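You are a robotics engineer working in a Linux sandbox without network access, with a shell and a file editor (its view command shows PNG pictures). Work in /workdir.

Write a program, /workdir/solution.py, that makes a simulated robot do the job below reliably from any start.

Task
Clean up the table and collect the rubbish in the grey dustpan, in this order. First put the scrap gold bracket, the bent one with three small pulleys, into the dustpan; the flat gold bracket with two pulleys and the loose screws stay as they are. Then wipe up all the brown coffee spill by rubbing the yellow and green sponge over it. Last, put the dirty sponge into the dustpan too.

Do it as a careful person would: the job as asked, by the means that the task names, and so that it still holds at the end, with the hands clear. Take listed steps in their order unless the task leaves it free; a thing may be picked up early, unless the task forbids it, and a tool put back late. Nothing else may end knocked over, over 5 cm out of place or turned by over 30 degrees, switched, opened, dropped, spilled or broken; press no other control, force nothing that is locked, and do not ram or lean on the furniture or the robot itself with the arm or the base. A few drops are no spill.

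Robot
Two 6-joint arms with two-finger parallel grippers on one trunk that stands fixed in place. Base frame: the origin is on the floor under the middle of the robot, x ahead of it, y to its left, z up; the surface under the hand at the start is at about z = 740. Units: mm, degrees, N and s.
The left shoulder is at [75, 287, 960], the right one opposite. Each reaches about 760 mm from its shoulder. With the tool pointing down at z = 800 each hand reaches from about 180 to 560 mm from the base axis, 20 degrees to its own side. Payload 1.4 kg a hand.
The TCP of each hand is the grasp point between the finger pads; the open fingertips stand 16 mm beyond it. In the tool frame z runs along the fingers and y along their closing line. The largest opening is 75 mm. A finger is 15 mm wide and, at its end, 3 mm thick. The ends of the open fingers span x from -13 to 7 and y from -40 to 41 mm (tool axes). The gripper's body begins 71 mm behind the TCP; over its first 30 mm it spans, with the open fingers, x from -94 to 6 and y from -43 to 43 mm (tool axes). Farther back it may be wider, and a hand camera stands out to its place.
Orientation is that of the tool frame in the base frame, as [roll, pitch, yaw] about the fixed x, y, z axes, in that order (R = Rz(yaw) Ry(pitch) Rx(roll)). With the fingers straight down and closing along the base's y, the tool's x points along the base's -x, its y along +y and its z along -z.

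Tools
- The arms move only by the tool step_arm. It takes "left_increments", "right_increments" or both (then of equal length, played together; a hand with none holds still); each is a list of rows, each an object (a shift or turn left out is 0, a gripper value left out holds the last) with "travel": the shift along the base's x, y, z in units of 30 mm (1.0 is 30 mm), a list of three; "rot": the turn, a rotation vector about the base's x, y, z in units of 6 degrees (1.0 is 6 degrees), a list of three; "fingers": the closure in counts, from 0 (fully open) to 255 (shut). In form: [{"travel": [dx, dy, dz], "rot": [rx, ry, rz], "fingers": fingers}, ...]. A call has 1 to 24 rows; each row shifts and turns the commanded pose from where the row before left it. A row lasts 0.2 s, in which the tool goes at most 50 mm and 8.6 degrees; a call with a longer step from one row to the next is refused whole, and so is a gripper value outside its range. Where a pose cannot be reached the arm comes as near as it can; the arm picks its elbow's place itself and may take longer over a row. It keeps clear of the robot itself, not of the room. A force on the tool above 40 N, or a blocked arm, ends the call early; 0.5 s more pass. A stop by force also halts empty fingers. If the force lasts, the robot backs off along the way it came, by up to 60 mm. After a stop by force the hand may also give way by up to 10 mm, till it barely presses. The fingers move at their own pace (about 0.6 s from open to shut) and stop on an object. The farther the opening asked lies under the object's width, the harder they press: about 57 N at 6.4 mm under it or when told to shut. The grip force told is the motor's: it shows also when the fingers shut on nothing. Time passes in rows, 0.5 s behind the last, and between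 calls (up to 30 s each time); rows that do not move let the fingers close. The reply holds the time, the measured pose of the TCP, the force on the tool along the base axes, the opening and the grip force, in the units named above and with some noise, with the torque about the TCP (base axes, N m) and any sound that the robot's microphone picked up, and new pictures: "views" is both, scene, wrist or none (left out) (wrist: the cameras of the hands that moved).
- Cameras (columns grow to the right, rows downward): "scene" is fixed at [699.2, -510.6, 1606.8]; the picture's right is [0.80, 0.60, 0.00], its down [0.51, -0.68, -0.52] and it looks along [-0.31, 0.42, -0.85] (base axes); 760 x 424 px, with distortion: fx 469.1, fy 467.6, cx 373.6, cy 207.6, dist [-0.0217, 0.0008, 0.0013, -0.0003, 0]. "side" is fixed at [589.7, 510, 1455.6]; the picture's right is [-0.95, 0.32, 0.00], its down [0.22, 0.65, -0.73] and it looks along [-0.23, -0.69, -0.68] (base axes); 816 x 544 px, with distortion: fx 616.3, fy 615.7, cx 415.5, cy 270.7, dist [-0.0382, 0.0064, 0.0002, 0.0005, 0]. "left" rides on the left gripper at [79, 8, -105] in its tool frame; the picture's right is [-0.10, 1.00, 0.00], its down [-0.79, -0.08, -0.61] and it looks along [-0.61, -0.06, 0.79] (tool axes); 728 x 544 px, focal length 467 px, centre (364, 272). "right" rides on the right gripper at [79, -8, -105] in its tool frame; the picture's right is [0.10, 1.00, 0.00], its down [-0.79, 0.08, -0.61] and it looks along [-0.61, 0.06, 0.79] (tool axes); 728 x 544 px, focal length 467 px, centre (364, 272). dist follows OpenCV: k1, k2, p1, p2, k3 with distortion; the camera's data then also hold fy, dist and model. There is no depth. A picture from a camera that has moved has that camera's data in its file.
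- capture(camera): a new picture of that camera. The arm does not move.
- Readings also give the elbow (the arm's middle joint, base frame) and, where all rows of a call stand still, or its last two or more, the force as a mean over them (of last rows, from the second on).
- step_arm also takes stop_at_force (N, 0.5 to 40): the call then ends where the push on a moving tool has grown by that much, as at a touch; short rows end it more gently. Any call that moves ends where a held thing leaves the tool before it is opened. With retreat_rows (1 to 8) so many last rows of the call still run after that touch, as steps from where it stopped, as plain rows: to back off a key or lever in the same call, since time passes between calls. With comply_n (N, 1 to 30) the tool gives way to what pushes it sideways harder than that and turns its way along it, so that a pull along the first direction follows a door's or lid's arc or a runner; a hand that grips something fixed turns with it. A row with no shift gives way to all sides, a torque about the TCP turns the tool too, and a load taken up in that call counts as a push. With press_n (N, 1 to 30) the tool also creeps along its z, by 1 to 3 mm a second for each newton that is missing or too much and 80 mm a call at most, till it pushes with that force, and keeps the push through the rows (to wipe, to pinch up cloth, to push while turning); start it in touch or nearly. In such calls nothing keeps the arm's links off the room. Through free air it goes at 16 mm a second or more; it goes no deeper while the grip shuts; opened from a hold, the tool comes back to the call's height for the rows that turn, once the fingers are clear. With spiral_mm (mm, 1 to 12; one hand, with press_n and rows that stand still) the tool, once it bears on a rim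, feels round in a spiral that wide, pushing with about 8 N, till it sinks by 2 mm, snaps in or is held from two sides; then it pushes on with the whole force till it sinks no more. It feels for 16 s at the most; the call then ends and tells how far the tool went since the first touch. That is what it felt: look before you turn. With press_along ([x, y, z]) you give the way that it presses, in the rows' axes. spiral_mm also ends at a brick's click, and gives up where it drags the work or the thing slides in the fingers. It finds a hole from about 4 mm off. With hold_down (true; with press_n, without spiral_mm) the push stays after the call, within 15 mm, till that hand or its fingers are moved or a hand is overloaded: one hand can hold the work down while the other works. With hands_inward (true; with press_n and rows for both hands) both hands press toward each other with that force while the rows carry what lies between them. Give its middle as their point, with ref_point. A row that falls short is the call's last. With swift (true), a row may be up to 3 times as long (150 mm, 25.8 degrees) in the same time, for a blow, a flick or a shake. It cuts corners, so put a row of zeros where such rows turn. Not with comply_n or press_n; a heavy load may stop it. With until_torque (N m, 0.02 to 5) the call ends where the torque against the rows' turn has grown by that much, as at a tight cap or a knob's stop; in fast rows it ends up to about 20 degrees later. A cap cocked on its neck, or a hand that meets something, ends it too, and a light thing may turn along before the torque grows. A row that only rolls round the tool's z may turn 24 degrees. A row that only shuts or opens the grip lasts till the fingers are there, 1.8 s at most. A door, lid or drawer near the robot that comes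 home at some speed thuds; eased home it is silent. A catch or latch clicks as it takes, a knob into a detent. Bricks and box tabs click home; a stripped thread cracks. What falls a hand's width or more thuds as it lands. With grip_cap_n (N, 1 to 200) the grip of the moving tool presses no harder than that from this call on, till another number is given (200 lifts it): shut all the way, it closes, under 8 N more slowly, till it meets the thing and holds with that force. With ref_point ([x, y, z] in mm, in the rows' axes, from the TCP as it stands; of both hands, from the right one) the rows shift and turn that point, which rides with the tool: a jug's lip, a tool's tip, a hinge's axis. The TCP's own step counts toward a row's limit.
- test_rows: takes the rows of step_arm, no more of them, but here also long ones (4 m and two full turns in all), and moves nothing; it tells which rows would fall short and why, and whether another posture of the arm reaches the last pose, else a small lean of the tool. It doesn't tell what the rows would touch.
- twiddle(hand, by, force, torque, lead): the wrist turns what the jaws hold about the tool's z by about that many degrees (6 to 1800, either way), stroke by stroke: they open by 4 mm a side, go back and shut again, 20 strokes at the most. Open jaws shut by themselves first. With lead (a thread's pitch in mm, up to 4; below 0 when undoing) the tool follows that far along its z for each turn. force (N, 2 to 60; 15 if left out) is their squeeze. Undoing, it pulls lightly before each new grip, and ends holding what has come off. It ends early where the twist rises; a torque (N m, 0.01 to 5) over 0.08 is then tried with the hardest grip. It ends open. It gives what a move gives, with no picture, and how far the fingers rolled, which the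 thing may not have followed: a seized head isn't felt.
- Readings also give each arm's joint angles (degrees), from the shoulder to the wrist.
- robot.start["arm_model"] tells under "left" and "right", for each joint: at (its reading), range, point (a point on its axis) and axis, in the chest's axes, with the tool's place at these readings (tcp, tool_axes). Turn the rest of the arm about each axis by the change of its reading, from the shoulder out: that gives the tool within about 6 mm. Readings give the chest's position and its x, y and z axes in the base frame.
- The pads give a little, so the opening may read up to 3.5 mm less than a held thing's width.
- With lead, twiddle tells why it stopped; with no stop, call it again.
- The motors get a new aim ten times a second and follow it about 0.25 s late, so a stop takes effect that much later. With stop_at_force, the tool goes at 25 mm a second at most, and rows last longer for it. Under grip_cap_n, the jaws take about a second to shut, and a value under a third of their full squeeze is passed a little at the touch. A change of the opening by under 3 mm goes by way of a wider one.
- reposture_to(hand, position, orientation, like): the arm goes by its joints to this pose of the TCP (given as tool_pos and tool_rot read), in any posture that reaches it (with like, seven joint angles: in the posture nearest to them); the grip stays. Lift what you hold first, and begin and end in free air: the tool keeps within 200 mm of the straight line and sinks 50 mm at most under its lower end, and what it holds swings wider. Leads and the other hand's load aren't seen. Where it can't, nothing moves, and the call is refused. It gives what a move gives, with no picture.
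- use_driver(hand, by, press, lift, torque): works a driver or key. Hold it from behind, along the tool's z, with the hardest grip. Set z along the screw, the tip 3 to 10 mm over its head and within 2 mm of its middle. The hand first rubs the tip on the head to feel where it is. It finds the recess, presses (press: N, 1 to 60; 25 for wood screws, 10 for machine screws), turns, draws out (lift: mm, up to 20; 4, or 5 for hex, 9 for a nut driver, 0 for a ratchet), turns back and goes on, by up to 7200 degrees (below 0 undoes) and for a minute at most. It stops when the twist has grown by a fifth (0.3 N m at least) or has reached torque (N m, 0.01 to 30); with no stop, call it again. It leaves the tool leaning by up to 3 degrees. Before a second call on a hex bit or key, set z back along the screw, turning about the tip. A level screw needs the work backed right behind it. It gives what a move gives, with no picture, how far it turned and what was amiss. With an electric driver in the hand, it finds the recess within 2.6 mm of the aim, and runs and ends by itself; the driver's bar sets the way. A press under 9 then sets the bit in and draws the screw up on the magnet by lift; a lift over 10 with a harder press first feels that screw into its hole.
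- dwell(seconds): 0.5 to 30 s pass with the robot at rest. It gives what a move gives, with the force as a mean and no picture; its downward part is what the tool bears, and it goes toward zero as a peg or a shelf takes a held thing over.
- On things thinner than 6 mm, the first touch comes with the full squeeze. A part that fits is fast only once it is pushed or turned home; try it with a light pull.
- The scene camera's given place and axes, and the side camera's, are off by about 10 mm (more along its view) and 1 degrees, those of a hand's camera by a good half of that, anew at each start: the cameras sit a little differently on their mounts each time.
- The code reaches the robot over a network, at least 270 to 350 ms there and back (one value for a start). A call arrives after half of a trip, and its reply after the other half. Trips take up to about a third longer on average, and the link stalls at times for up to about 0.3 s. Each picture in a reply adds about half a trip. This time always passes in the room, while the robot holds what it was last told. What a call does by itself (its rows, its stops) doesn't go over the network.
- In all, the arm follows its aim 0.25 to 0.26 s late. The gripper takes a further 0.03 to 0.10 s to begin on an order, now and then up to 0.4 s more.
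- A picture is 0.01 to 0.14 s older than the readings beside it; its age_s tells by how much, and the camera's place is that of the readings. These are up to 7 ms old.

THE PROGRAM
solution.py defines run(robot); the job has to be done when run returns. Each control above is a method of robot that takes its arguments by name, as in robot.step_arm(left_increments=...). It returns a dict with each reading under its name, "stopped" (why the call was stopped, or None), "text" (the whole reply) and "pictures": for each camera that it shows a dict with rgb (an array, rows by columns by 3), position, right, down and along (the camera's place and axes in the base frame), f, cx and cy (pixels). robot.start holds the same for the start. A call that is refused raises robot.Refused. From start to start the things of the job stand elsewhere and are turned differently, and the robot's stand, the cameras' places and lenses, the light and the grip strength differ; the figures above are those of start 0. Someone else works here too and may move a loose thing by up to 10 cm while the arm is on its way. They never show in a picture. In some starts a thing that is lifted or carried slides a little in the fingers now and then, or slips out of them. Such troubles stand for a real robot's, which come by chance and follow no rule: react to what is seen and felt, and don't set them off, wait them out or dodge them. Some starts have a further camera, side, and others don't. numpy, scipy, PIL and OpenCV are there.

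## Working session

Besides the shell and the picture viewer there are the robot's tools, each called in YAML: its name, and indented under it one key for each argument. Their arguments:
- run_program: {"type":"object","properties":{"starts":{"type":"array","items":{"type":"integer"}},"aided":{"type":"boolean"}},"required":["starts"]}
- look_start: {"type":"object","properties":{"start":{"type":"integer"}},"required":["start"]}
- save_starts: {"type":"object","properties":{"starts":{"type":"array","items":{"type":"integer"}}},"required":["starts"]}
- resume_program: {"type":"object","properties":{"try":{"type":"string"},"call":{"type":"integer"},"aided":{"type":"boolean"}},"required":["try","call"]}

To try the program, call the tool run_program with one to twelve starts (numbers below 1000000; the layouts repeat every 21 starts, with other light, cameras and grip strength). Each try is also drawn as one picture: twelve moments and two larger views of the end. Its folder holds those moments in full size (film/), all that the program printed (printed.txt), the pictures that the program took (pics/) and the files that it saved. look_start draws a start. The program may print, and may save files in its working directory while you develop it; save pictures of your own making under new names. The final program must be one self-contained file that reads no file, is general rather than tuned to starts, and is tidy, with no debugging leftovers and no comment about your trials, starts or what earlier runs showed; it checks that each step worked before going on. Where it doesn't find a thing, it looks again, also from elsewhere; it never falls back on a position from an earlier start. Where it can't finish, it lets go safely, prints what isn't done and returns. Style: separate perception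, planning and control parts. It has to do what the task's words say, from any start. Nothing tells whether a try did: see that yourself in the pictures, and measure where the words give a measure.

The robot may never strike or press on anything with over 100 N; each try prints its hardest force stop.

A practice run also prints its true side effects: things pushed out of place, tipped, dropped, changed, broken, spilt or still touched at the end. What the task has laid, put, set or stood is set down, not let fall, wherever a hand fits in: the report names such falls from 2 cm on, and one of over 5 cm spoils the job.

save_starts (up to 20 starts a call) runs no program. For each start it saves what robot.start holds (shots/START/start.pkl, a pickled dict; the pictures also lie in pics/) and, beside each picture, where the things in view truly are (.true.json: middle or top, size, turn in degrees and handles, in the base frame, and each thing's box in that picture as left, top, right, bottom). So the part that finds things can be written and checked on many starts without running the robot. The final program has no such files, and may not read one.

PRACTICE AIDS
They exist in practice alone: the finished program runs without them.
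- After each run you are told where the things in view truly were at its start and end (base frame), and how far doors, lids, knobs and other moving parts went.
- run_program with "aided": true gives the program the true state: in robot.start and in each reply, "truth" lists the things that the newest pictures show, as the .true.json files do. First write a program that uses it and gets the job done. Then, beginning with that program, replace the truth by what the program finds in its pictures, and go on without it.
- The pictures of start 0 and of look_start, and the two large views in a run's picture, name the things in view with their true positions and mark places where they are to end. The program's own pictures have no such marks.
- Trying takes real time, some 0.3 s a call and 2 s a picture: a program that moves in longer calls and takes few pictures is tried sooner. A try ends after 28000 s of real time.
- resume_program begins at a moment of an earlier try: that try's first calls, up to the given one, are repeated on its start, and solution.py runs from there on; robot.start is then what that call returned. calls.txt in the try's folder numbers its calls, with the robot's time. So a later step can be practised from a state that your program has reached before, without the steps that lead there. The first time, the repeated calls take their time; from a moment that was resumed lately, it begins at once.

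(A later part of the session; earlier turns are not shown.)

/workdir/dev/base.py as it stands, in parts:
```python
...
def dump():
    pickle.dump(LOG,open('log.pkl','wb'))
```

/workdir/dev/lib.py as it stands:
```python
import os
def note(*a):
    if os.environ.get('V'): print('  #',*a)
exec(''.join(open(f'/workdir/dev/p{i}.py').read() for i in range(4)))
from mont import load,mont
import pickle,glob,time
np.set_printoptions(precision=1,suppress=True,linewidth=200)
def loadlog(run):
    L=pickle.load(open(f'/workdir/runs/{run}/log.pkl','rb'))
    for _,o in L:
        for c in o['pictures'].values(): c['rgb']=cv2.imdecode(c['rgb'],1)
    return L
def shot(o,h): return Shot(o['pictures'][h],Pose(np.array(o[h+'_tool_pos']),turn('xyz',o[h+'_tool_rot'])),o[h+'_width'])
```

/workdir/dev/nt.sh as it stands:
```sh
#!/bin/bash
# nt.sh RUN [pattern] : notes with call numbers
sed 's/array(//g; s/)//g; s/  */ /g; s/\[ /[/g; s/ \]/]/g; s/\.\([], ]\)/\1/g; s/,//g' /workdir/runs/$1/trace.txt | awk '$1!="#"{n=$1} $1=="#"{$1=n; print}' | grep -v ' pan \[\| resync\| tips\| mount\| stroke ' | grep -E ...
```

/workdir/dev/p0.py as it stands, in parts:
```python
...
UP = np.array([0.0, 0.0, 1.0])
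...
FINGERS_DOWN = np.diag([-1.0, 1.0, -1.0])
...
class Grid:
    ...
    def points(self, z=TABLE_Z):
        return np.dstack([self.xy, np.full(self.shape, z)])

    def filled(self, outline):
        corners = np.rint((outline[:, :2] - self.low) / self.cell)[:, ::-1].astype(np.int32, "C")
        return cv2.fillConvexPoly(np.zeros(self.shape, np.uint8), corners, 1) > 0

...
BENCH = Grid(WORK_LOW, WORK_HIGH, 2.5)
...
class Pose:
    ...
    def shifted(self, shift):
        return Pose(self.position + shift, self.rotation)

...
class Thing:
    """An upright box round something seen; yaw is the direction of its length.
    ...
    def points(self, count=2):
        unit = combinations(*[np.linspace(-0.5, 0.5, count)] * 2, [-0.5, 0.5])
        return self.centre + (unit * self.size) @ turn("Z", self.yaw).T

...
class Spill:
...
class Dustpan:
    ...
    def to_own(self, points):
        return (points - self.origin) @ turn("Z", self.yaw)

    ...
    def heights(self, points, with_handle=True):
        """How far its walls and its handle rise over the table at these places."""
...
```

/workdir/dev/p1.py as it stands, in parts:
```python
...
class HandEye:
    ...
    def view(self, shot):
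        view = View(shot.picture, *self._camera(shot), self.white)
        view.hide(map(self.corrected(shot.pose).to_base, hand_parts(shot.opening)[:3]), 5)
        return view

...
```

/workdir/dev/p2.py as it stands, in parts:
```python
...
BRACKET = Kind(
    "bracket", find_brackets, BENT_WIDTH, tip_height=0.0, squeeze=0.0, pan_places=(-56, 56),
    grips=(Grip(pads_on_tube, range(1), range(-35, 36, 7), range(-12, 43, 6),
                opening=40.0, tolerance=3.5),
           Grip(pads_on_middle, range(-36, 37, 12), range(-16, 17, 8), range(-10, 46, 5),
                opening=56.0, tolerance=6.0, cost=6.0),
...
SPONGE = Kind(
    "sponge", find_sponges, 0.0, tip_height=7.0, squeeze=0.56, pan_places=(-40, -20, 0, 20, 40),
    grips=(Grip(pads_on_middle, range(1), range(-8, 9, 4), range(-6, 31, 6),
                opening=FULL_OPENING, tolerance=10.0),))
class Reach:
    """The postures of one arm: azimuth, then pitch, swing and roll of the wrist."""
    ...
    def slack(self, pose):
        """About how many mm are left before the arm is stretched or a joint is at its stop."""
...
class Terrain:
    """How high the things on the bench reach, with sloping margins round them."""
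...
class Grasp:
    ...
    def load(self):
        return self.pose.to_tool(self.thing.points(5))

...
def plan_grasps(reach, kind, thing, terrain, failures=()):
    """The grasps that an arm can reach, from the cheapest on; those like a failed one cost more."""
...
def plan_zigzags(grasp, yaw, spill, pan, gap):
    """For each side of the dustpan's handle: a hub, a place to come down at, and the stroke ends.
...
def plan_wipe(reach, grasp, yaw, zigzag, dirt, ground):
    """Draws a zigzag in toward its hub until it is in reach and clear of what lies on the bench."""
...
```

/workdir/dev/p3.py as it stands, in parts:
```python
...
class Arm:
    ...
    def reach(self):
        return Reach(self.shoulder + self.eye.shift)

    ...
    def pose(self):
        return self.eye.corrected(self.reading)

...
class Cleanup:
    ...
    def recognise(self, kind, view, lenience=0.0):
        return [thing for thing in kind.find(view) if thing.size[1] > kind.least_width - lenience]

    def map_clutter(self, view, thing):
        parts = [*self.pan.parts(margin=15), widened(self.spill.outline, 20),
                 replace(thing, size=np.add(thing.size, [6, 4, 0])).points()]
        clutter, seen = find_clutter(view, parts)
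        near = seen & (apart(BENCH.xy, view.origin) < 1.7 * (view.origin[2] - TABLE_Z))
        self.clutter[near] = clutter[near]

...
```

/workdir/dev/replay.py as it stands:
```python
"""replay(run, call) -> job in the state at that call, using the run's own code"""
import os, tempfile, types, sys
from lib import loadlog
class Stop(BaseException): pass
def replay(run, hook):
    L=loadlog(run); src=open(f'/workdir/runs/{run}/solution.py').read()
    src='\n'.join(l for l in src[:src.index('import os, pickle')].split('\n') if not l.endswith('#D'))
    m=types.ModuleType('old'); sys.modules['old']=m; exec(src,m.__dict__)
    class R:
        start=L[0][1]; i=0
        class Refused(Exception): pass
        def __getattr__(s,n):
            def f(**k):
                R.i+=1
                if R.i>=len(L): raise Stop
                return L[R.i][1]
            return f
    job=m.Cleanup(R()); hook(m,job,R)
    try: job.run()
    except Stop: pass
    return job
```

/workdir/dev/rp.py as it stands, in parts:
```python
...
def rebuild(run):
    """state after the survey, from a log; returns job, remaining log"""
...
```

```bash
cd /workdir/dev; rm replay.py; ./nt.sh 045_start77 'pan|TROUBLE|wipe|stain' 170 | head -20; ls -d ../runs/*start{14,35,56,77,98,119} 2>/dev/null; ./nt.sh 055_start98 'examine|plan left' 200; cat > g25.py <<'E'
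from rp import *
import sys
def state(run):
    job,L=rebuild(run); n=0
    for i,o in L:
        for arm in job.arms:
            if arm.side in o['pictures'] and o[arm.side+'_width']>70 and o[arm.side+'_tool_pos'][2]>850:
                v=arm.eye.view(shot(o,arm.side)); kind=BRACKET if arm.side=='right' else SPONGE
                th=job.recognise(kind,v)
                if th: job.map_clutter(v,th[0]); job.things[kind]=th[0]
                if th and kind is SPONGE:
                    return dict(base=arm.reach.base,thing=th[0].__dict__,spill=job.spill.__dict__,pan=job.pan.__dict__,clutter=job.clutter)
if __name__=='__main__':
    ims=[]
    for run in sys.argv[1:]:
        s=state(run); pickle.dump(s,open(f'pics/wipes_{run}.pkl','wb'))
        pan=Dustpan(**s['pan']); sp=Spill(**s['spill']); print(run,pan,sp.centre,pan.to_own(sp.outline).min(0),pan.to_own(sp.outline).max(0))
        im=np.full(BENCH.shape+(3,),255,np.uint8); im[BENCH.filled(sp.outline)]=(150,90,20); im[pan.heights(BENCH.points())>0]//=2; im[s['clutter']]=(255,0,0)
        ims.append(cv2.resize(im[20:200,130:350],None,fx=3,fy=3,interpolation=0))
    cv2.imwrite('pics/a.png',np.hstack(ims)[...,::-1])
E
python g25.py 055_start98 045_start77
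```

```text
22 pan ([431.9 -231.4 740] 274 0 True
91 wipe 49.99 entry [476.1 12.9 775.1] [481.3 -69.2 476.9 1.3 481.3 -69.7 476.9 0.8 481.3 -70.2 476.9 0.3] [-38.3 20.9 12.2 36.8]
127 stains 282 0.9
129 stains 0 0.9
131 stains 316 0.92
131 TROUBLE some coffee is left on the table
131 wipe 0.06 entry [465.5 31.5 775.1] [402.3 -13.3 438 5.5 410.4 -12.8 446.7 -2.9 418.5 -12.3 455.2 -10] [-34.5 23.1 -7.1 -8.2]
167 stains 0 0.89
169 stains 0 0.9
171 stains 0 0.92
232 final stains 0 0.91
../runs/013_start14
../runs/022_start56
../runs/045_start77
../runs/055_start98
../runs/057_start119
29 bracket examine ([602.3 -185.1 753.5] -97 [55 25 27] True
74 bracket examine ([459 -235.1 753.5] -72 [57.4 30.2 27] True
78 sponge examine ([456.9 218.7 756] 60 True
78 plan left sponge open 75.0 cost 108.48 at [458.7 221.8 764.2] posture [-22.7 0.8 5.9 -97.5] zxy [-120.2 -0 6] thing yaw 59.76 slack 55.4
132 plan left sponge open 75.0 cost 0.0 at [449 212.6 767.4] posture [-15.5 -5.9 -0.5 0.4] zxy [-15.1 -0.4 5.9] thing yaw 164.97 slack 57.58
175 plan left sponge open 75.0 cost 0.0 at [449 212.6 767.4] posture [-15.5 -5.9 -0.5 0.4] zxy [-15.1 -0.4 5.9] thing yaw 164.97 slack 57.58
220 plan left sponge open 75.0 cost 0.0 at [449 212.6 767.4] posture [-15.5 -5.9 -0.5 0.4] zxy [-15.1 -0.4 5.9] thing yaw 164.97 slack 57.58
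263 plan left sponge open 75.0 cost 0.0 at [449 212.6 767.4] posture [-15.5 -5.9 -0.5 0.4] zxy [-15.1 -0.4 5.9] thing yaw 164.97 slack 57.58
272 plan left sponge open 75.0 cost 0.02 at [359.7 48.6 767.4] posture [-42.8 -5.9 -0.2 -2.3] zxy [-45.1 -0.4 5.9] thing yaw 134.97 slack 55.56
293 sponge examine ([359.9 42.5 756] 138 True
338 sponge examine ([376.4 -227.9 756] 77 True
055_start98 Dustpan(origin=array([ 423.8, -186.6,  740. ]), yaw=np.float64(265.8635115764066)) [451.3 -28.1 740. ] [-208.   -27.4    0. ] [-107.5   51.8    0. ]
045_start77 Dustpan(origin=array([ 433.7, -231.6,  740. ]), yaw=np.float64(273.01606099929154)) [470.7 -33.8 740. ] [-242.9    5.5    0. ] [-142.    81.6    0. ]
```

View /workdir/dev/pics/a.png

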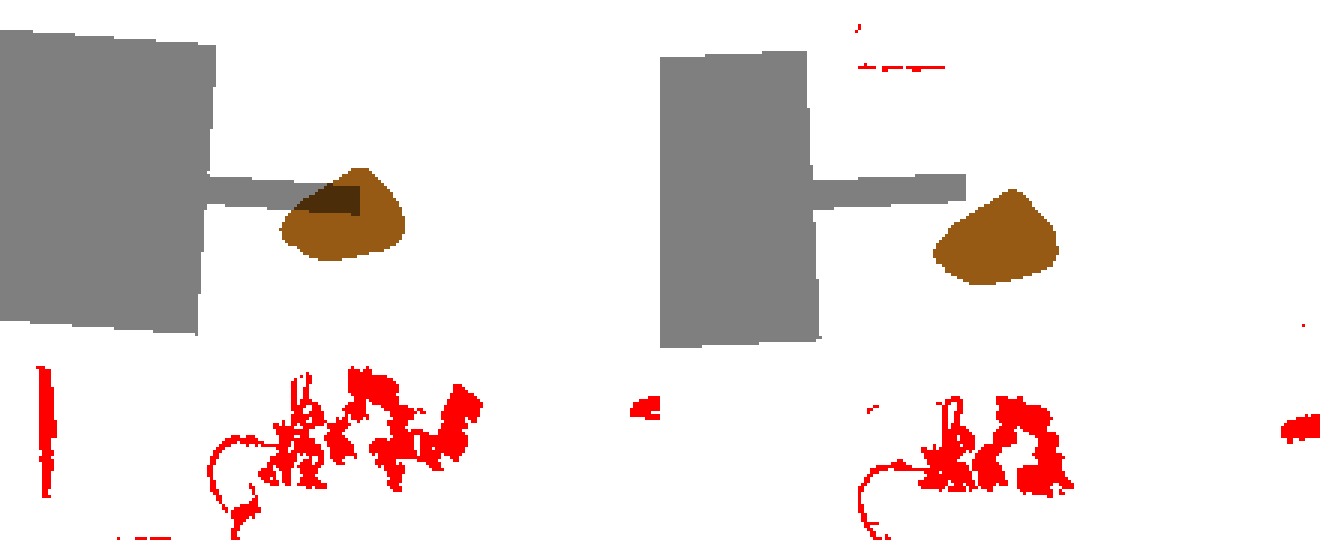

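```bash
cd /workdir/dev; cat > g26.py <<'E'
from lib import *
import sys
def case(run):
    s=pickle.load(open(f'pics/wipes_{run}.pkl','rb'))
    return Reach(s['base']),Thing(**s['thing']),Spill(**s['spill']),Dustpan(**s['pan']),s['clutter']
if __name__=='__main__':
    reach,th,sp,pan,cl=case('055_start98'); ground=Terrain(pan,cl,with_handle=False); print(reach.base)
    G=plan_grasps(reach,SPONGE,th,Terrain(pan,cl))
    for g in G[:40]:
        a=Rotation.from_matrix(g.pose.rotation @ FINGERS_DOWN).as_euler('ZXY', degrees=True)
        if abs(a[1])>1: continue
        out=[]
        for d in range(-180,180,15):
            yaw=g.thing.yaw+d
            for k,z in enumerate(plan_zigzags(g,yaw,sp,pan,18)):
                w=plan_wipe(reach,g,yaw,z,sp.dirt,ground)
                if w: out.append((round(w.cost),round((a[0]+d+180)%360-180),np.int32(pan.to_own(z[0])[:2]).tolist(),round(reach.slack(w.stroke_ends.shifted(-12*UP)).min())))
        print(a,round(g.cost,1),sorted(out)[:5])
E
python g26.py
```

```text
[ 62.3 322.  960.1]
[59.8  0.  -6. ] 0.0 [(137, 75, [-215, 16], 14), (147, 60, [-224, 16], 17), (162, 45, [-231, 16], 13), (174, 30, [-235, 16], 13), (180, 15, [-236, 16], 20)]
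[-120.2    0.    -6. ] 0.0 [(137, 75, [-215, 16], 14), (147, 60, [-224, 16], 17), (162, 45, [-231, 16], 13), (174, 30, [-235, 16], 13), (180, 15, [-236, 16], 20)]
[59.8  0.   0. ] 0.3 [(121, 75, [-210, 16], 19), (139, 60, [-219, 16], 15), (169, 45, [-227, 16], 5), (184, -135, [-160, -71], 39), (185, -150, [-160, -65], 40)]
[ 59.8   0.  -12. ] 0.3 [(155, 60, [-229, 16], 17), (156, 75, [-220, 16], 8), (161, 45, [-235, 16], 20), (167, 30, [-238, 16], 26), (178, -90, [-243, 16], 38)]
[-120.2    0.     0. ] 0.3 [(121, 75, [-210, 16], 19), (139, 60, [-219, 16], 15), (169, 45, [-227, 16], 5), (184, -135, [-160, -71], 39), (185, -150, [-160, -65], 40)]
[-120.2    0.   -12. ] 1.0 [(155, 60, [-229, 16], 17), (156, 75, [-220, 16], 8), (161, 45, [-235, 16], 20), (167, 30, [-238, 16], 26), (178, -90, [-243, 16], 38)]
[59.8  0.   6. ] 1.2 [(107, 75, [-205, 16], 23), (131, 60, [-215, 16], 13), (165, 45, [-223, 16], 3), (175, -150, [-160, -60], 35), (180, -135, [-160, -68], 34)]
[ 59.8   0.  -18. ] 1.2 [(163, 60, [-233, 16], 17), (164, 45, [-238, 16], 27), (170, -90, [-238, 16], 49), (170, 30, [-240, 16], 39), (175, -105, [-242, 16], 40)]
[-120.2    0.     6. ] 1.2 [(107, 75, [-205, 16], 23), (131, 60, [-215, 16], 13), (165, 45, [-223, 16], 3), (175, -150, [-160, -60], 35), (180, -135, [-160, -68], 34)]
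[ 59.8   0.  -24. ] 2.6 [(123, -90, [-212, 16], 52), (128, -105, [-216, 16], 36), (129, -75, [-219, 16], 62), (137, -60, [-225, 16], 68), (143, -120, [-222, 16], 16)]
[ 59.8   0.  -30. ] 4.6 [(115, -90, [-208, 16], 64), (120, -105, [-212, 16], 41), (122, -75, [-216, 16], 79), (130, -60, [-221, 16], 89), (139, -120, [-219, 16], 14)]
```

```bash
cd /workdir/dev; ls; wc -l p0.py p1.py p2.py p3.py; cat build.sh mk.sh
```

```text
b1.py
b2.py
b3.py
bak
base.py
body.txt
bs.sh
build.sh
c1.py
c2.py
c3.py
camerr.py
cord.py
dbg.py
drop.py
e1.py
e2.py
e3.py
e4.py
e5.py
e6.py
e7.py
e8.py
ed.py
f1.py
f2.py
f3.py
g1.py
g10.py
g11.py
g12.py
g13.py
g14.py
g15.py
g16.py
g17.py
g18.py
g19.py
g2.py
g20.py
g21.py
g22.py
g23.py
g24.py
g25.py
g26.py
g3.py
g4.py
g5.py
g6.py
g7.py
g8.py
g9.py
hr.sh
lib.py
mk.sh
mm.py
mock.py
mont.py
mw.sh
nt.sh
overview.py
p0.py
p1.py
p2.py
p3.py
pan.py
pics
rp.py
s1.py
s2.py
s3.py
sight.pkl
sp.py
t.py
t2.py
t3.py
t4.py
t5.py
t6.py
t7.py
tr.sh
trace.txt
v.py
v1.py
v2.py
v3.py
w.py
z.py
  323 p0.py
  481 p1.py
  359 p2.py
  634 p3.py
 1797 total
#!/bin/bash
cd /workdir/dev
if [ "$1" = final ]; then cat p0.py p1.py p2.py p3.py | grep -v '#D$' > ../solution.py
else cat p0.py p1.py p2.py p3.py dbg.py > ../solution.py; fi
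if [ "$1" = bracket ]; then cat >> ../solution.py <<'P'
def _only(self):
    print(self.persist(self.survey), self.persist(lambda: self.put_in_pan(BRACKET)))
Cleanup.run = _only
P
fi
python -m py_compile ../solution.py && wc -l ../solution.py
#!/bin/bash
cd /workdir/dev; printf '%s\n' "$@" | OMP_NUM_THREADS=1 xargs -P2 -I{} sh -c 'python mock.py {} 2>&1 | uniq | cut -c1-150 | sed "s/Done: the bracket.*/DONE/" | tr "\n" "|" > /tmp/mk_{}.txt; echo >> /tmp/mk_{}.txt'; for a in "$@"; do cat /tmp/mk_$a.txt; done
rm -rf /tmp/mock*
```

```bash
cd /workdir/dev; cat p0.py p2.py
```

```text
"""Cleans up a workbench with a two-armed robot.

The bent three-pulley bracket goes into the dustpan, the coffee is rubbed up with the sponge, and
the sponge follows the bracket. Units are mm, degrees and N, in the robot's base frame.
"""
from contextlib import suppress
from dataclasses import dataclass, replace
from typing import Callable

import cv2
import numpy as np
from scipy.ndimage import maximum_filter1d
from scipy.optimize import least_squares, minimize
from scipy.spatial.transform import Rotation

TABLE_Z = 740.0
WORK_LOW, WORK_HIGH = np.array([220.0, -640.0]), np.array([790.0, 520.0])
UP = np.array([0.0, 0.0, 1.0])
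LEVEL = np.array([1.0, 1.0, 0.0])

# The arm's links, and places on the hand in tool axes.
SHOULDER_OFFSET, UPPER_ARM, FOREARM, WRIST_LINK = 20.0, 264.0, 252.3, 74.0
FINGERS_DOWN = np.diag([-1.0, 1.0, -1.0])
WRIST = np.array([-44.3, 0.0, -166.0])
WRIST_MOTORS = np.array([[0.0, 0.0, -WRIST_LINK], [0.0, 0.0, 0.0], [-70.0, 0.0, 0.0]])
CAMERA = np.array([79.0, 0.0, -105.0])
PAD_MIDDLE = np.array([-4.0, 0.0, 4.0])
# The edges of a finger's pad: outward normal and distance from the TCP.
PAD_EDGES = np.array([[1, 0, 0, 7.5], [0, 0, 1, 16], [-0.81, 0, 0.585, 19.1]])
OPEN_FINGERTIPS = np.array([[8.0, -40.0, 16.0], [8.0, 40.0, 16.0]])
FULL_OPENING = 75.0
# Cuts through a finger: z, least x, greatest x, thickness.
FINGER_CUTS = np.array([[-64, -92, 9, 28], [-46, -92, 9, 26], [-20, -38, 8, 15], [16, -12, 7, 3]])

SPONGE_SIZE = (94.0, 64.0, 32.0)
SPONGE_CORNER = 7.5
BRACKET_SIZE = (56.0, 28.0, 27.0)
# The bent bracket's outline is wider than this, the flat one's slimmer.
BENT_WIDTH = 21.0
# Its sheet metal as ranges of x, y and z: first the square tube at one end, then that tube's lug.
BRACKET_BOXES = (((0, 25), (3, 11.5), (0, 13.5)), ((24, 27), (4, 11), (13, 20)),
                 ((-11, -3), (3, 4), (0, 21)), ((-11, -3), (3, 11), (21, 22)),
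                 ((-27, 0), (3, 4), (7, 14)), ((-26, -16), (-8, 3), (7, 8)),
                 ((-3, 8), (-13, 3), (12, 13)), ((-12, 0), (-2, 3), (1, 13)))
BRACKET_PULLEYS = ((-1, -9, 16), (-21, -5, 4))
PULLEY_RADIUS, TUBE_WIDTH = 7.2, 8.5
# The tilts and rolls in which it can come to rest.
BRACKET_RESTS = ((0, 0), (0, -90), (8, 167), (10, 54))
CLUTTER_HEIGHT, CORD_HEIGHT = 22.0, 15.0

# The dustpan in its own axes: x runs from the handle to the lip, z up from the table.
PAN_FRONT, PAN_LIP, PAN_SLOPE, PAN_BACK, PAN_HANDLE = 171.0, 129.0, 8.0, -43.0, -171.0
PAN_HALF_WIDTH, PAN_HANDLE_HALF_WIDTH = 121.0, 12.0
PAN_FLOOR, PAN_WALL, PAN_HANDLE_BOTTOM, PAN_HANDLE_TOP = 3.0, 55.0, 41.0, 64.0

# Leaning fingers skid outward on the bench; going this last stretch straight down makes up for it.
PLUMB_STRETCH = 10.0
PINCH_STEP = 5.0
RANGE_DOUBT = 3.0
PULLEY_CLEARANCE = 4.0
SNAG_GAP = 22.0
HOVER_CLEARANCE = 20.0
TRAVEL_CLEARANCE = 25.0
LIFT_HEIGHT = 72.0
WIPE_OVERLAP = 16.0
# The gap left to the dustpan's handle; it narrows with each pass that leaves coffee under it.
HANDLE_GAPS = (18.0, 8.0, -2.0, -12.0, -20.0)
# How far under the table's surface the soft arm is aimed while it rubs.
WIPE_DEPTH = 12.0
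PINCH_FORCE, GRIP_FORCE = 6.0, 25.0
ROWS_PER_CALL = 24
ATTEMPTS = 8


# --------------------------------------------------------------------------------------------------
# Geometry
# --------------------------------------------------------------------------------------------------

def turn(axes, angles):
    """Rotation matrices for angles about moving axes, such as "ZXY"."""
    return Rotation.from_euler(axes, angles, degrees=True).as_matrix()


def turn_by(vector):
    return Rotation.from_rotvec(vector, degrees=True).as_matrix()


def heading(yaw):
    return np.array([np.cos(np.radians(yaw)), np.sin(np.radians(yaw)), 0.0])


def bearing(offset):
    return np.degrees(np.arctan2(offset[..., 1], offset[..., 0]))


def apart(a, b):
    """The distance between places as seen from above."""
    return np.linalg.norm(np.asarray(a)[..., :2] - np.asarray(b)[..., :2], axis=-1)


def nearest(things, place):
    return min(things, key=lambda thing: apart(thing.centre, place), default=None)


def skew(a, b):
    """The signed angle between two lines, given by their directions."""
    return (a - b + 90) % 180 - 90


def at_height(point, z):
    return np.array([point[0], point[1], z], float)


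def combinations(*values):
    return np.stack(np.meshgrid(*values, indexing="ij"), -1).reshape(-1, len(values)).astype(float)


def in_work_area(point):
    return bool(np.all(point[:2] > WORK_LOW) and np.all(point[:2] < WORK_HIGH))


def flat_area(points):
    return cv2.contourArea(np.float32(points[:, :2]))


def flat_hull(points):
    return points[cv2.convexHull(np.float32(points[:, :2]), returnPoints=False)[:, 0]]


def widened(corners, margin):
    """The corners of a convex part that has grown sideways by a margin."""
    rim = np.array([margin * heading(yaw) for yaw in range(0, 360, 45)])
    return np.vstack(corners + rim[:, None]) if margin else corners


class Grid:
    """A top-down raster of a part of the table: rows run along x, columns along y."""

    def __init__(self, low, high, cell):
        self.low, self.cell = np.asarray(low, float), cell
        self.shape = tuple(np.ceil((high - self.low) / cell).astype(int))
        self.xy = self.low + cell * np.moveaxis(np.indices(self.shape), 0, -1)

    def points(self, z=TABLE_Z):
        return np.dstack([self.xy, np.full(self.shape, z)])

    def filled(self, outline):
        corners = np.rint((outline[:, :2] - self.low) / self.cell)[:, ::-1].astype(np.int32, "C")
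        return cv2.fillConvexPoly(np.zeros(self.shape, np.uint8), corners, 1) > 0

    def sample(self, layer, points):
        index = np.rint((points[..., :2] - self.low) / self.cell).astype(int)
        index = np.clip(index, 0, np.array(self.shape) - 1)
        return layer[index[..., 0], index[..., 1]]


BENCH = Grid(WORK_LOW, WORK_HIGH, 2.5)


@dataclass
class Pose:
    """A pose of the tool, or a stack of them."""

    position: np.ndarray
    rotation: np.ndarray

    def __getitem__(self, index):
        return Pose(self.position[index], self.rotation[index])

    def shifted(self, shift):
        return Pose(self.position + shift, self.rotation)

    def turned(self, rotation, about):
        return Pose(about + rotation @ (self.position - about), rotation @ self.rotation)

    def drawn_back(self, height):
        """Moved back along the fingers until it stands that much higher."""
        return self.shifted(self.rotation[..., 2] * height / self.rotation[..., 2:, 2])

    def to_base(self, points):
        return self.position[..., None, :] + points @ np.swapaxes(self.rotation, -1, -2)

    def to_tool(self, points):
        return (points - self.position) @ self.rotation

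    def pad_depth(self, points):
        """How far points lie within the outline of the finger pads; negative outside."""
        local = (points - self.position[..., None, :]) @ self.rotation
        return np.min(PAD_EDGES[:, 3] - local @ PAD_EDGES[:, :3].T, axis=-1)

    def tip_rise(self, travel):
        """How far the lower fingertip rises while slanted fingers close by that much."""
        return np.abs(self.rotation[..., 2:, 1]) * travel / 2 * UP

    def centring_shift(self, point):
        """The level shift that brings a point midway between the fingers."""
        closing = self.rotation[..., 1]
        beside = np.sum(closing * (point - self.position), axis=-1, keepdims=True)
        return closing * LEVEL * beside / (1 - closing[..., 2:] ** 2)

    def way_to(self, other):
        """The shift and the rotation vector that lead to another pose."""
        rotation = Rotation.from_matrix(other.rotation @ self.rotation.T)
        return other.position - self.position, rotation.as_rotvec(degrees=True)


@dataclass
class Thing:
    """An upright box round something seen; yaw is the direction of its length.

    Where more is known of it, shape holds its convex parts in the box's axes.
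    """

    centre: np.ndarray
    yaw: float
    size: tuple
    whole: bool = True
    shape: tuple = ()

    def parts(self):
        axes = turn("Z", self.yaw)
        return [self.centre + part @ axes.T for part in self.shape]

    def points(self, count=2):
        unit = combinations(*[np.linspace(-0.5, 0.5, count)] * 2, [-0.5, 0.5])
        return self.centre + (unit * self.size) @ turn("Z", self.yaw).T

    def inside(self, points):
        """How far places lie within its outline; negative outside."""
        local = (points - self.centre) @ turn("Z", self.yaw)
        return np.min(np.array(self.size[:2]) / 2 - np.abs(local[..., :2]), axis=-1)


@dataclass
class Spill:
    centre: np.ndarray
    outline: np.ndarray
    dirt: np.ndarray  # places that are still to be wiped

    @classmethod
    def around(cls, points):
        outline = flat_hull(points)
        moments = cv2.moments(np.float32(outline[:, :2]))
        middle = np.array([moments["m10"], moments["m01"]]) / moments["m00"]
        return cls(at_height(middle, TABLE_Z), outline, BENCH.points()[BENCH.filled(outline)])

    def surroundings(self, radius):
        return Grid(self.centre[:2] - radius, self.centre[:2] + radius + 0.5, 1.0)


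@dataclass
class Dustpan:
    origin: np.ndarray
    yaw: float

    @classmethod
    def at(cls, x, y, yaw):
        return cls(np.array([x, y, TABLE_Z]), yaw)

    def to_base(self, points):
        return self.origin + np.asarray(points, float) @ turn("Z", self.yaw).T

    def to_own(self, points):
        return (points - self.origin) @ turn("Z", self.yaw)

    def holds(self, point):
        x, y, _ = self.to_own(point)
        return PAN_BACK < x < PAN_LIP and abs(y) < PAN_HALF_WIDTH

    def stands_like(self, other):
        return apart(self.parts()[0], other.parts()[0]).mean() < 20

    def parts(self, margin=0.0):
        """The corners of its body, its handle and its lip, widened by a margin."""
        sides = (-PAN_HALF_WIDTH, PAN_HALF_WIDTH)
        profile = ((PAN_FRONT, 0), (PAN_SLOPE, PAN_WALL), (PAN_BACK, PAN_WALL), (PAN_BACK, 0))
        body = [(x, y, z) for x, z in profile for y in sides]
        ends = ((PAN_BACK, PAN_HANDLE_BOTTOM + 7), (PAN_HANDLE, PAN_HANDLE_TOP - 7))
        handle = [(x, y * PAN_HANDLE_HALF_WIDTH, z + rise)
                  for x, z in ends for y, rise in ((-1, 0), (1, 0), (0, -7), (0, 7))]
        lip = [(x, y, 1) for x in (PAN_LIP, PAN_FRONT) for y in sides]
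        return [widened(self.to_base(part), margin) for part in (body, handle, lip)]

    def parts_before(self, place, eye):
        """Those of its parts that stand near the line of sight to a place."""
        line = np.linspace(place, eye, 12)[3:, :2]
        return [part for part in self.parts(margin=5)
                if max(cv2.pointPolygonTest(np.float32(flat_hull(part)[:, :2]), tuple(point), True)
                       for point in line) > -15]

    def heights(self, points, with_handle=True):
        """How far its walls and its handle rise over the table at these places."""
        own = self.to_own(points)
        x, y = own[..., 0], np.abs(own[..., 1])
        body = (x > PAN_BACK) & (x < PAN_FRONT) & (y < PAN_HALF_WIDTH)
        side = np.interp(x, [PAN_SLOPE, PAN_FRONT], [PAN_WALL, PAN_FLOOR])
        handle = (x > PAN_HANDLE) & (x <= PAN_BACK) & (y < PAN_HANDLE_HALF_WIDTH) & with_handle
        parts = [handle, body & (x < PAN_BACK + 12), body & (y > PAN_HALF_WIDTH - 5), body]
        return np.select(parts, [PAN_HANDLE_TOP, PAN_WALL, side, PAN_FLOOR])


def finger_points(opening, side):
    """Points on the faces of one finger, in tool axes."""
    points = []
    for z in (16, 8, 0, -10, -20, -33, -46, -64):
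        least, most, thickness = (np.interp(z, FINGER_CUTS[:, 0], cut) for cut in FINGER_CUTS.T[1:])
        across = np.linspace(least, most, 2 + int((most - least) / 14))
        points.append(combinations(across, side * (opening / 2 + np.array([0, thickness])), [z]))
    return np.vstack(points)


def hand_parts(opening):
    """Points on the two fingers, the gripper's body, the wrist and the camera, in tool axes."""
    body = combinations(np.linspace(-94, 8, 4), np.linspace(-66, 66, 5), [-62, -85])
    wrist = combinations([-85, -10], [-40, 40], [-85, -240])
    camera = np.vstack([combinations([72, 100], [-22, 0, 22], [-100, -128]), [[20, 0, -130]]])
    return [finger_points(opening, -1), finger_points(opening, 1), body, wrist, camera]


def hand_points(opening):
    return np.vstack(hand_parts(opening))


# --------------------------------------------------------------------------------------------------
# Planning
# --------------------------------------------------------------------------------------------------

def pads_on_middle(thing, poses, _opening):
    """Moves poses, without lifting them, to grip a thing's middle; gives them with their costs."""
    poses = poses.shifted((thing.centre - poses.position - poses.rotation @ PAD_MIDDLE) * LEVEL)
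    return poses.shifted(poses.centring_shift(thing.centre)), 200 * poses.rotation[:, 2, 1] ** 2


def pads_on_tube(bracket, poses, opening):
    """Moves poses to grip as much of the bracket's tube as they can clear of its pulleys."""
    tube, _, *others = bracket.parts()
    end, outward = tube[4:].mean(axis=0), heading(bracket.yaw)
    rise = poses.tip_rise(opening - TUBE_WIDTH)
    poses = poses.shifted((end - poses.position) * LEVEL - rise)
    for _ in range(5):
        fouling = poses.pad_depth(np.vstack(others)).max(axis=1) + PULLEY_CLEARANCE
        poses = poses.shifted(np.outer(fouling, outward))
        poses = poses.shifted(poses.centring_shift(end))
    unit = combinations(np.linspace(0, 1, 20), [0, 1], np.linspace(0, 1, 10))
    walls = tube[0] + unit @ (tube[[4, 2, 1]] - tube[0])
    held = np.mean(poses.pad_depth(walls - PULLEY_CLEARANCE * outward) > 0, axis=1)
    return poses.shifted(rise), 0.2 / (held + 0.02) ** 3


@dataclass(frozen=True)
class Grip:
    """A family of ways to set the fingers round a thing."""

    place_pads: Callable
    skews: range      # angles between the thing's length and the finger pads
    slants: range     # slopes of the closing line
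    pitches: range    # leans of the fingers about the closing line
    opening: float    # of the fingers before they close
    tolerance: float  # of their place along the pads
    cost: float = 0.0


@dataclass(frozen=True)
class Kind:
    """How one kind of thing is recognised, gripped and laid in the dustpan."""

    name: str
    find: Callable
    least_width: float  # of its outline
    tip_height: float   # of the fingertips over the table while they grip
    squeeze: float      # the opening asked while it is held, as a share of its width
    pan_places: tuple   # offsets from the dustpan's middle line
    grips: tuple
    may_cling: bool = False


BRACKET = Kind(
    "bracket", find_brackets, BENT_WIDTH, tip_height=0.0, squeeze=0.0, pan_places=(-56, 56),
    grips=(Grip(pads_on_tube, range(1), range(-35, 36, 7), range(-12, 43, 6),
< truncated lines 380-384 >
...=45.0)),
    may_cling=True)
SPONGE = Kind(
    "sponge", find_sponges, 0.0, tip_height=7.0, squeeze=0.56, pan_places=(-40, -20, 0, 20, 40),
    grips=(Grip(pads_on_middle, range(1), range(-8, 9, 4), range(-6, 31, 6),
                opening=FULL_OPENING, tolerance=10.0),))


class Reach:
    """The postures of one arm: azimuth, then pitch, swing and roll of the wrist."""

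    def __init__(self, base):
        self.base = base

    @staticmethod
    def rotation(azimuth, pitch=0.0, swing=0.0, roll=0.0):
        angles = np.stack(np.broadcast_arrays(azimuth, -pitch, swing, roll), axis=-1)
        return turn("ZYX", angles[..., :3]) @ turn("XYZ", angles[..., 1:] * UP) @ FINGERS_DOWN

    def azimuth(self, point):
        return bearing(point - self.base)

    def posture(self, pose):
        azimuth = self.azimuth(pose.position + pose.rotation @ WRIST)
        frame = self.rotation(azimuth) @ FINGERS_DOWN
        wrist = np.swapaxes(frame, -1, -2) @ pose.rotation @ FINGERS_DOWN
        pitch, swing, roll = Rotation.from_matrix(wrist).as_euler("YXZ", degrees=True).T
        return np.array([azimuth, -pitch, swing, roll])

    def slack(self, pose):
        """About how many mm are left before the arm is stretched or a joint is at its stop."""
        azimuth, pitch, swing, roll = self.posture(pose)
        wrist = pose.position + pose.rotation @ WRIST
        out = apart(wrist, self.base) - SHOULDER_OFFSET - WRIST_LINK * np.sin(np.radians(pitch))
        up = wrist[..., 2] - self.base[2] + WRIST_LINK * np.cos(np.radians(pitch))
        span = np.hypot(out, up)
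        cosine = (span ** 2 + FOREARM ** 2 - UPPER_ARM ** 2) / (2 * span * FOREARM)
        forearm = np.degrees(np.arctan2(up, out) - np.arccos(np.clip(cosine, -1, 1)))
        angles = [69 - np.abs(azimuth), 87 - np.abs(76.2 + forearm - pitch), 75 - np.abs(swing),
                  116 - np.abs(roll)]
        return np.min([510 - span, out - 120, 3 * np.min(angles, axis=0)], axis=0)

    def strain(self, *poses):
        """The cost of working at these poses; infinite where one is out of reach."""
        slack = np.min([self.slack(pose) for pose in poses], axis=0)
        return np.where(slack < 2, np.inf, np.maximum(30 - slack, 0) ** 2 / 25)

    def drawn_in(self, pose):
        """The pose, moved toward the shoulder if it is out of reach."""
        inward = -heading(self.posture(pose)[0])
        options = (pose.shifted(distance * inward) for distance in range(0, 100, 4))
        return next((option for option in options if self.slack(option) > 0), pose)


class Terrain:
    """How high the things on the bench reach, with sloping margins round them."""

    def __init__(self, pan, clutter, things=(), with_handle=True):
        points = BENCH.points()
        walls = pan.heights(points, with_handle) if pan else np.full(BENCH.shape, PAN_HANDLE_TOP)
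        loose = clutter & ~grown(walls > 0, 3)
        self.solids = walls + CLUTTER_HEIGHT * grown(opened(loose, 6), 2) * (walls == 0)
        # A cord is too fine to be seen whole; it may run on beside whatever is seen.
        self.fringes = CORD_HEIGHT * grown(loose, SNAG_GAP / BENCH.cell)
        heights = walls + CLUTTER_HEIGHT * loose
        for thing in things:
            heights = np.maximum(heights, thing.size[2] * (thing.inside(points) > 0))
        heights = cv2.dilate(np.float32(heights), disc(1))
        for step in range(10):
            neighbours = disc(1) if step % 2 else np.ones((3, 3), np.uint8)
            heights = np.maximum(heights, cv2.dilate(heights, neighbours) - 2 * BENCH.cell)
        self.heights, self.clutter = heights, points[clutter]

    def snag(self, thing):
        """The direction from a thing's middle to what lies against it; it fades with the gap."""
        gaps = -thing.inside(self.clutter)
        near = self.clutter[gaps < SNAG_GAP]
        if len(near) < 7:
            return np.zeros(3)
        return heading(bearing(near.mean(axis=0) - thing.centre)) * (1 - gaps.min() / SNAG_GAP)

    def depth(self, pose, body, least=0.0):
        """How deep points of the tool dip into the terrain, which is taken as at least so high."""
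        points = pose.to_base(body)
        heights = np.maximum(BENCH.sample(self.heights, points), least)
        return np.max(TABLE_Z + heights - points[..., 2], axis=-1)

    def hindrance(self, pose, opening):
        """The cost of closing the fingers where a wall, a bulky thing or perhaps a cord is."""
        swept = [finger_points(width, side) for width in np.arange(opening, 0, -5)
                 for side in (-1, 1)]
        points = pose.to_base(np.vstack(swept))
        solid, fringe = (np.max(TABLE_Z + BENCH.sample(layer, points) - points[..., 2], axis=-1)
                         for layer in (self.solids, self.fringes))
        return 100 * (solid > 10) + np.maximum(fringe, 0)


@dataclass
class Grasp:
    """A pose of the hand round a thing that rests on the bench."""

    kind: Kind
    grip: Grip
    thing: Thing
    pose: Pose
    cost: float = 0.0

    @property
    def squeezed(self):
        return self.kind.squeeze * self.thing.size[1]

    def load(self):
        return self.pose.to_tool(self.thing.points(5))

    def poses_for(self, centres, yaws):
        """The hand's poses when the thing is stood at these places with these directions."""
        turns = turn("XYZ", np.multiply.outer(yaws - self.thing.yaw, UP))
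        shifts = (centres - self.thing.centre) * LEVEL
        return self.pose.turned(turns, self.thing.centre).shifted(shifts)

    def moved(self, centre, yaw, cost=0.0):
        thing = replace(self.thing, centre=at_height(centre, self.thing.centre[2]), yaw=yaw)
        return replace(self, thing=thing, pose=self.poses_for(centre, yaw), cost=cost)


def visiting_strain(reach, pose):
    """The cost of coming down to a pose, touching the bench there and leaving again."""
    return reach.strain(pose.shifted(-15 * UP), pose.shifted(25 * UP), pose.drawn_back(70))


def plan_grasps(reach, kind, thing, terrain, failures=()):
    """The grasps that an arm can reach, from the cheapest on; those like a failed one cost more."""
    line_of_sight = np.outer(np.linspace(0.3, 0.9, 7), CAMERA)
    grasps = []
    for grip in kind.grips:
        offset, flip, slant, pitch = combinations(grip.skews, [0, 180], grip.slants, grip.pitches).T
        angles = np.column_stack([thing.yaw + offset + flip, slant, -pitch])
        poses = Pose(np.zeros_like(angles), turn("ZXY", angles) @ FINGERS_DOWN)
        body = hand_points(grip.opening)
        poses.position[:, 2] = TABLE_Z + kind.tip_height - poses.to_base(body)[..., 2].min(axis=1)
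        poses, costs = grip.place_pads(thing, poses, grip.opening)
        costs += grip.cost + 0.008 * (pitch - 6) ** 2 + 0.015 * slant ** 2 + 0.25 * np.abs(offset)
        costs += np.maximum(terrain.depth(poses, body) + kind.tip_height, 0)
        costs += 0.3 * np.maximum(terrain.depth(poses, line_of_sight), 0)
        costs += visiting_strain(reach, poses) + terrain.hindrance(poses, grip.opening)
        # The end that is not held swings as the fingers close, and would drag a cord along.
        costs -= 0.9 * (poses.position - thing.centre) @ terrain.snag(thing)
        for failed in failures:
            alike = np.linalg.norm(poses.rotation - failed.pose.rotation, axis=(1, 2)) < 0.3
            costs += (failed.grip == grip) * (3.0 + 4.0 * alike)
        grasps += [Grasp(kind, grip, thing, poses[index], costs[index])
                   for index in np.flatnonzero(np.isfinite(costs))]
    return sorted(grasps, key=lambda grasp: grasp.cost)


def plan_set_downs(reach, grasp, places, terrain):
    """The ways to stand a held thing at one of the places, from the cheapest on."""
    index, yaws = combinations(range(len(places)), range(-180, 180, 15)).T
    centres = places[np.int32(index)]
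    poses = grasp.poses_for(centres, grasp.thing.yaw + yaws)
    body = np.vstack([hand_points(grasp.grip.opening), grasp.load()])
    costs = visiting_strain(reach, poses) + 0.01 * np.abs(reach.posture(poses)[3])
    strays = [(0 * UP, 1.0)] + [(14 * heading(yaw), 0.3) for yaw in range(0, 360, 90)]
    for stray, weight in strays:
        costs += weight * np.maximum(terrain.depth(poses.shifted(stray), body) - PAN_FLOOR, 0)
    return [grasp.moved(centres[index], grasp.thing.yaw + yaws[index], costs[index])
            for index in np.argsort(costs)[:60] if np.isfinite(costs[index])]


def pan_places(pan, kind):
    return pan.to_base(combinations([38, 28, 46], kind.pan_places, [0]))


def free_places(terrain, near):
    """The roomiest places on the bench round a place, on the robot's side of it."""
    places = near + combinations(range(-90, 1, 30), range(-150, 151, 25), [0])
    room = np.array([radius * heading(yaw) for radius in (25, 55) for yaw in range(0, 360, 20)])
    crowding = BENCH.sample(terrain.heights, places[:, None] + room).max(axis=1)
    return places[np.argsort(crowding + 0.05 * apart(places, near))[:8]]


def kept_off(places, body, obstacle, side, gap):
    """The places, moved to one side as far as a body round them needs to clear an obstacle."""
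    limit = np.max(obstacle @ side) + gap - np.min(body @ side)
    return places + np.multiply.outer(np.maximum(limit - places @ side, 0), side)


def plan_zigzags(grasp, yaw, spill, pan, gap):
    """For each side of the dustpan's handle: a hub, a place to come down at, and the stroke ends.

    The sponge fits under the handle, but it cannot be lowered or lifted there.
    """
    axes = turn("Z", yaw)
    low, high = np.min(spill.dirt @ axes, axis=0), np.max(spill.dirt @ axes, axis=0)
    span = np.maximum((high - low - grasp.thing.size) / 2 + WIPE_OVERLAP, [12, 25, 0])
    zigzag = ((low + high) / 2 + combinations([-1, 0, 1], [-1, 1], [0]) * span) @ axes.T
    pose, handle = grasp.poses_for(np.zeros(3), yaw), pan.parts()[1]
    hand = pose.to_base(hand_points(grasp.squeezed))
    hand = hand[hand[:, 2] < TABLE_Z + PAN_HANDLE_TOP + 12]
    loaded = np.vstack([hand, pose.to_base(grasp.load())])
    # Brushed from the side the handle swings a little; pushed on its end it would shift the pan.
    for side, way_in in ((0, 0), (180, 180), (90, 180), (270, 180)):
        places = kept_off(np.vstack([spill.centre, zigzag]), hand, handle, heading(pan.yaw + side),
                          max(gap, 4) if side == way_in else gap)
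        if apart(places[0], spill.centre) < SPONGE_SIZE[0]:
            entry = kept_off(places[0], loaded, handle, heading(pan.yaw + way_in), 30)
            yield np.insert(places, 1, entry, axis=0)


@dataclass
class Wipe:
    entry: Pose
    stroke_ends: Pose
    cost: float


def plan_wipe(reach, grasp, yaw, zigzag, dirt, ground):
    """Draws a zigzag in toward its hub until it is in reach and clear of what lies on the bench."""
    hub, ends = zigzag[0], zigzag[1:]
    options = hub + np.multiply.outer(np.linspace(0, 1, 9), ends - hub)
    poses = grasp.poses_for(options.reshape(-1, 3), np.full(options.size // 3, yaw))
    strains = reach.strain(poses.shifted(-WIPE_DEPTH * UP)).reshape(options.shape[:2])
    depths = np.maximum(ground.depth(poses, hand_points(grasp.squeezed)),
                        ground.depth(poses, grasp.load()) - 1).reshape(strains.shape)
    free = np.logical_and.accumulate(np.isfinite(strains) & (depths <= 0))
    if not free[-1, 0]:
        return None
    chosen = free.sum(axis=0) - 1, np.arange(len(ends))
    overlap = np.max([Thing(end, yaw, grasp.thing.size).inside(dirt)
                      for end in options[chosen][1:]], axis=0)
    missed = np.clip(WIPE_OVERLAP - overlap, 0, 2 * WIPE_OVERLAP)
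    poses = grasp.poses_for(options[chosen], np.full(len(ends), yaw))
    roll = np.abs(reach.posture(poses)[3]).mean()
    cost = missed.max() + 5 * missed.mean() + strains[chosen].max() + 0.02 * roll
    return Wipe(poses[0], poses[1:], cost)


def plan_wipes(reach, grasp, spill, pan, gap, ground):
    """Zigzags that carry the sponge out over what is left of a spill, from the cheapest on."""
    yaws = grasp.thing.yaw + np.arange(-180, 180, 15)
    slacks = reach.slack(grasp.poses_for(spill.centre, yaws))
    wipes = [plan_wipe(reach, grasp, yaw, zigzag, spill.dirt, ground)
             for yaw in yaws[slacks > -20] for zigzag in plan_zigzags(grasp, yaw, spill, pan, gap)]
    return sorted(filter(None, wipes), key=lambda wipe: wipe.cost)


def choose_grasp(grasps, plan_uses):
    """The grasp that is cheapest together with the best use that can be made of it."""
    best = None
    for grasp in grasps[:40]:
        if best is not None and grasp.cost > best.cost - 1:
            break
        for use in plan_uses(grasp)[:1]:
            if best is None or grasp.cost + use.cost < best.cost:
                best = replace(grasp, cost=grasp.cost + use.cost)
    return best


def plan_look(reach, mount, target, distance, aside=0.0, rolls=(0,)):
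    """The steepest pose from which the hand's camera sees a place beyond the fingertips."""
    sight = turn("Y", -22 + 14 * abs(aside)) @ UP + [0, aside, 0]
    pitch, roll, farther = combinations(range(-20, 56, 5), rolls, [0, 40, 80, 140, 220, 320]).T
    rotations = reach.rotation(reach.azimuth(target), pitch, -15 * np.sin(np.radians(roll)), roll)
    offsets = mount + np.outer(distance + farther, sight)
    poses = Pose(target - np.einsum("nij,nj->ni", rotations, offsets), rotations)
    slopes = np.degrees(np.arccos(-(rotations @ sight)[:, 2] / np.linalg.norm(sight)))
    too_low = poses.position[:, 2] < TABLE_Z + 90
    costs = slopes + 0.15 * (farther + np.abs(roll)) + 10 * np.maximum(10 - reach.slack(poses), 0)
    return poses[np.argmin(costs + 500 * too_low)]


def plan_rest(reach):
    position = reach.base + [230, 0.1 * reach.base[1], 20]
    return Pose(position, reach.rotation(reach.azimuth(position)))


def plan_travel(reach, start, goal, body, terrain):
    """Poses along the straight way to a goal, raised where the terrain requires it."""
    first, last = reach.posture(start), reach.posture(goal)
    count = 2 + int(max(apart(start.position, goal.position) / 20, np.abs(last - first).max() / 7))
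    poses = Pose(np.linspace(start.position, goal.position, count),
                 reach.rotation(*np.linspace(first, last, count).T))
    lifts = np.maximum(terrain.depth(poses, body, CLUTTER_HEIGHT) + TRAVEL_CLEARANCE, 0)
    poses = poses.shifted(np.outer(maximum_filter1d(lifts, 5), UP))
    return [reach.drawn_in(poses[index]) for index in range(count)]


def plan_rows(start, poses, stride):
    """Cuts a way into poses that lie no more than one row apart."""
    steps = []
    for pose in poses:
        shift, rotation = start.way_to(pose)
        count = 1 + int(max(np.linalg.norm(shift) / stride, np.linalg.norm(rotation) / 8))
        steps += [Pose(start.position + share * shift, turn_by(share * rotation) @ start.rotation)
                  for share in np.arange(1, count + 1) / count]
        start = pose
    return steps
```

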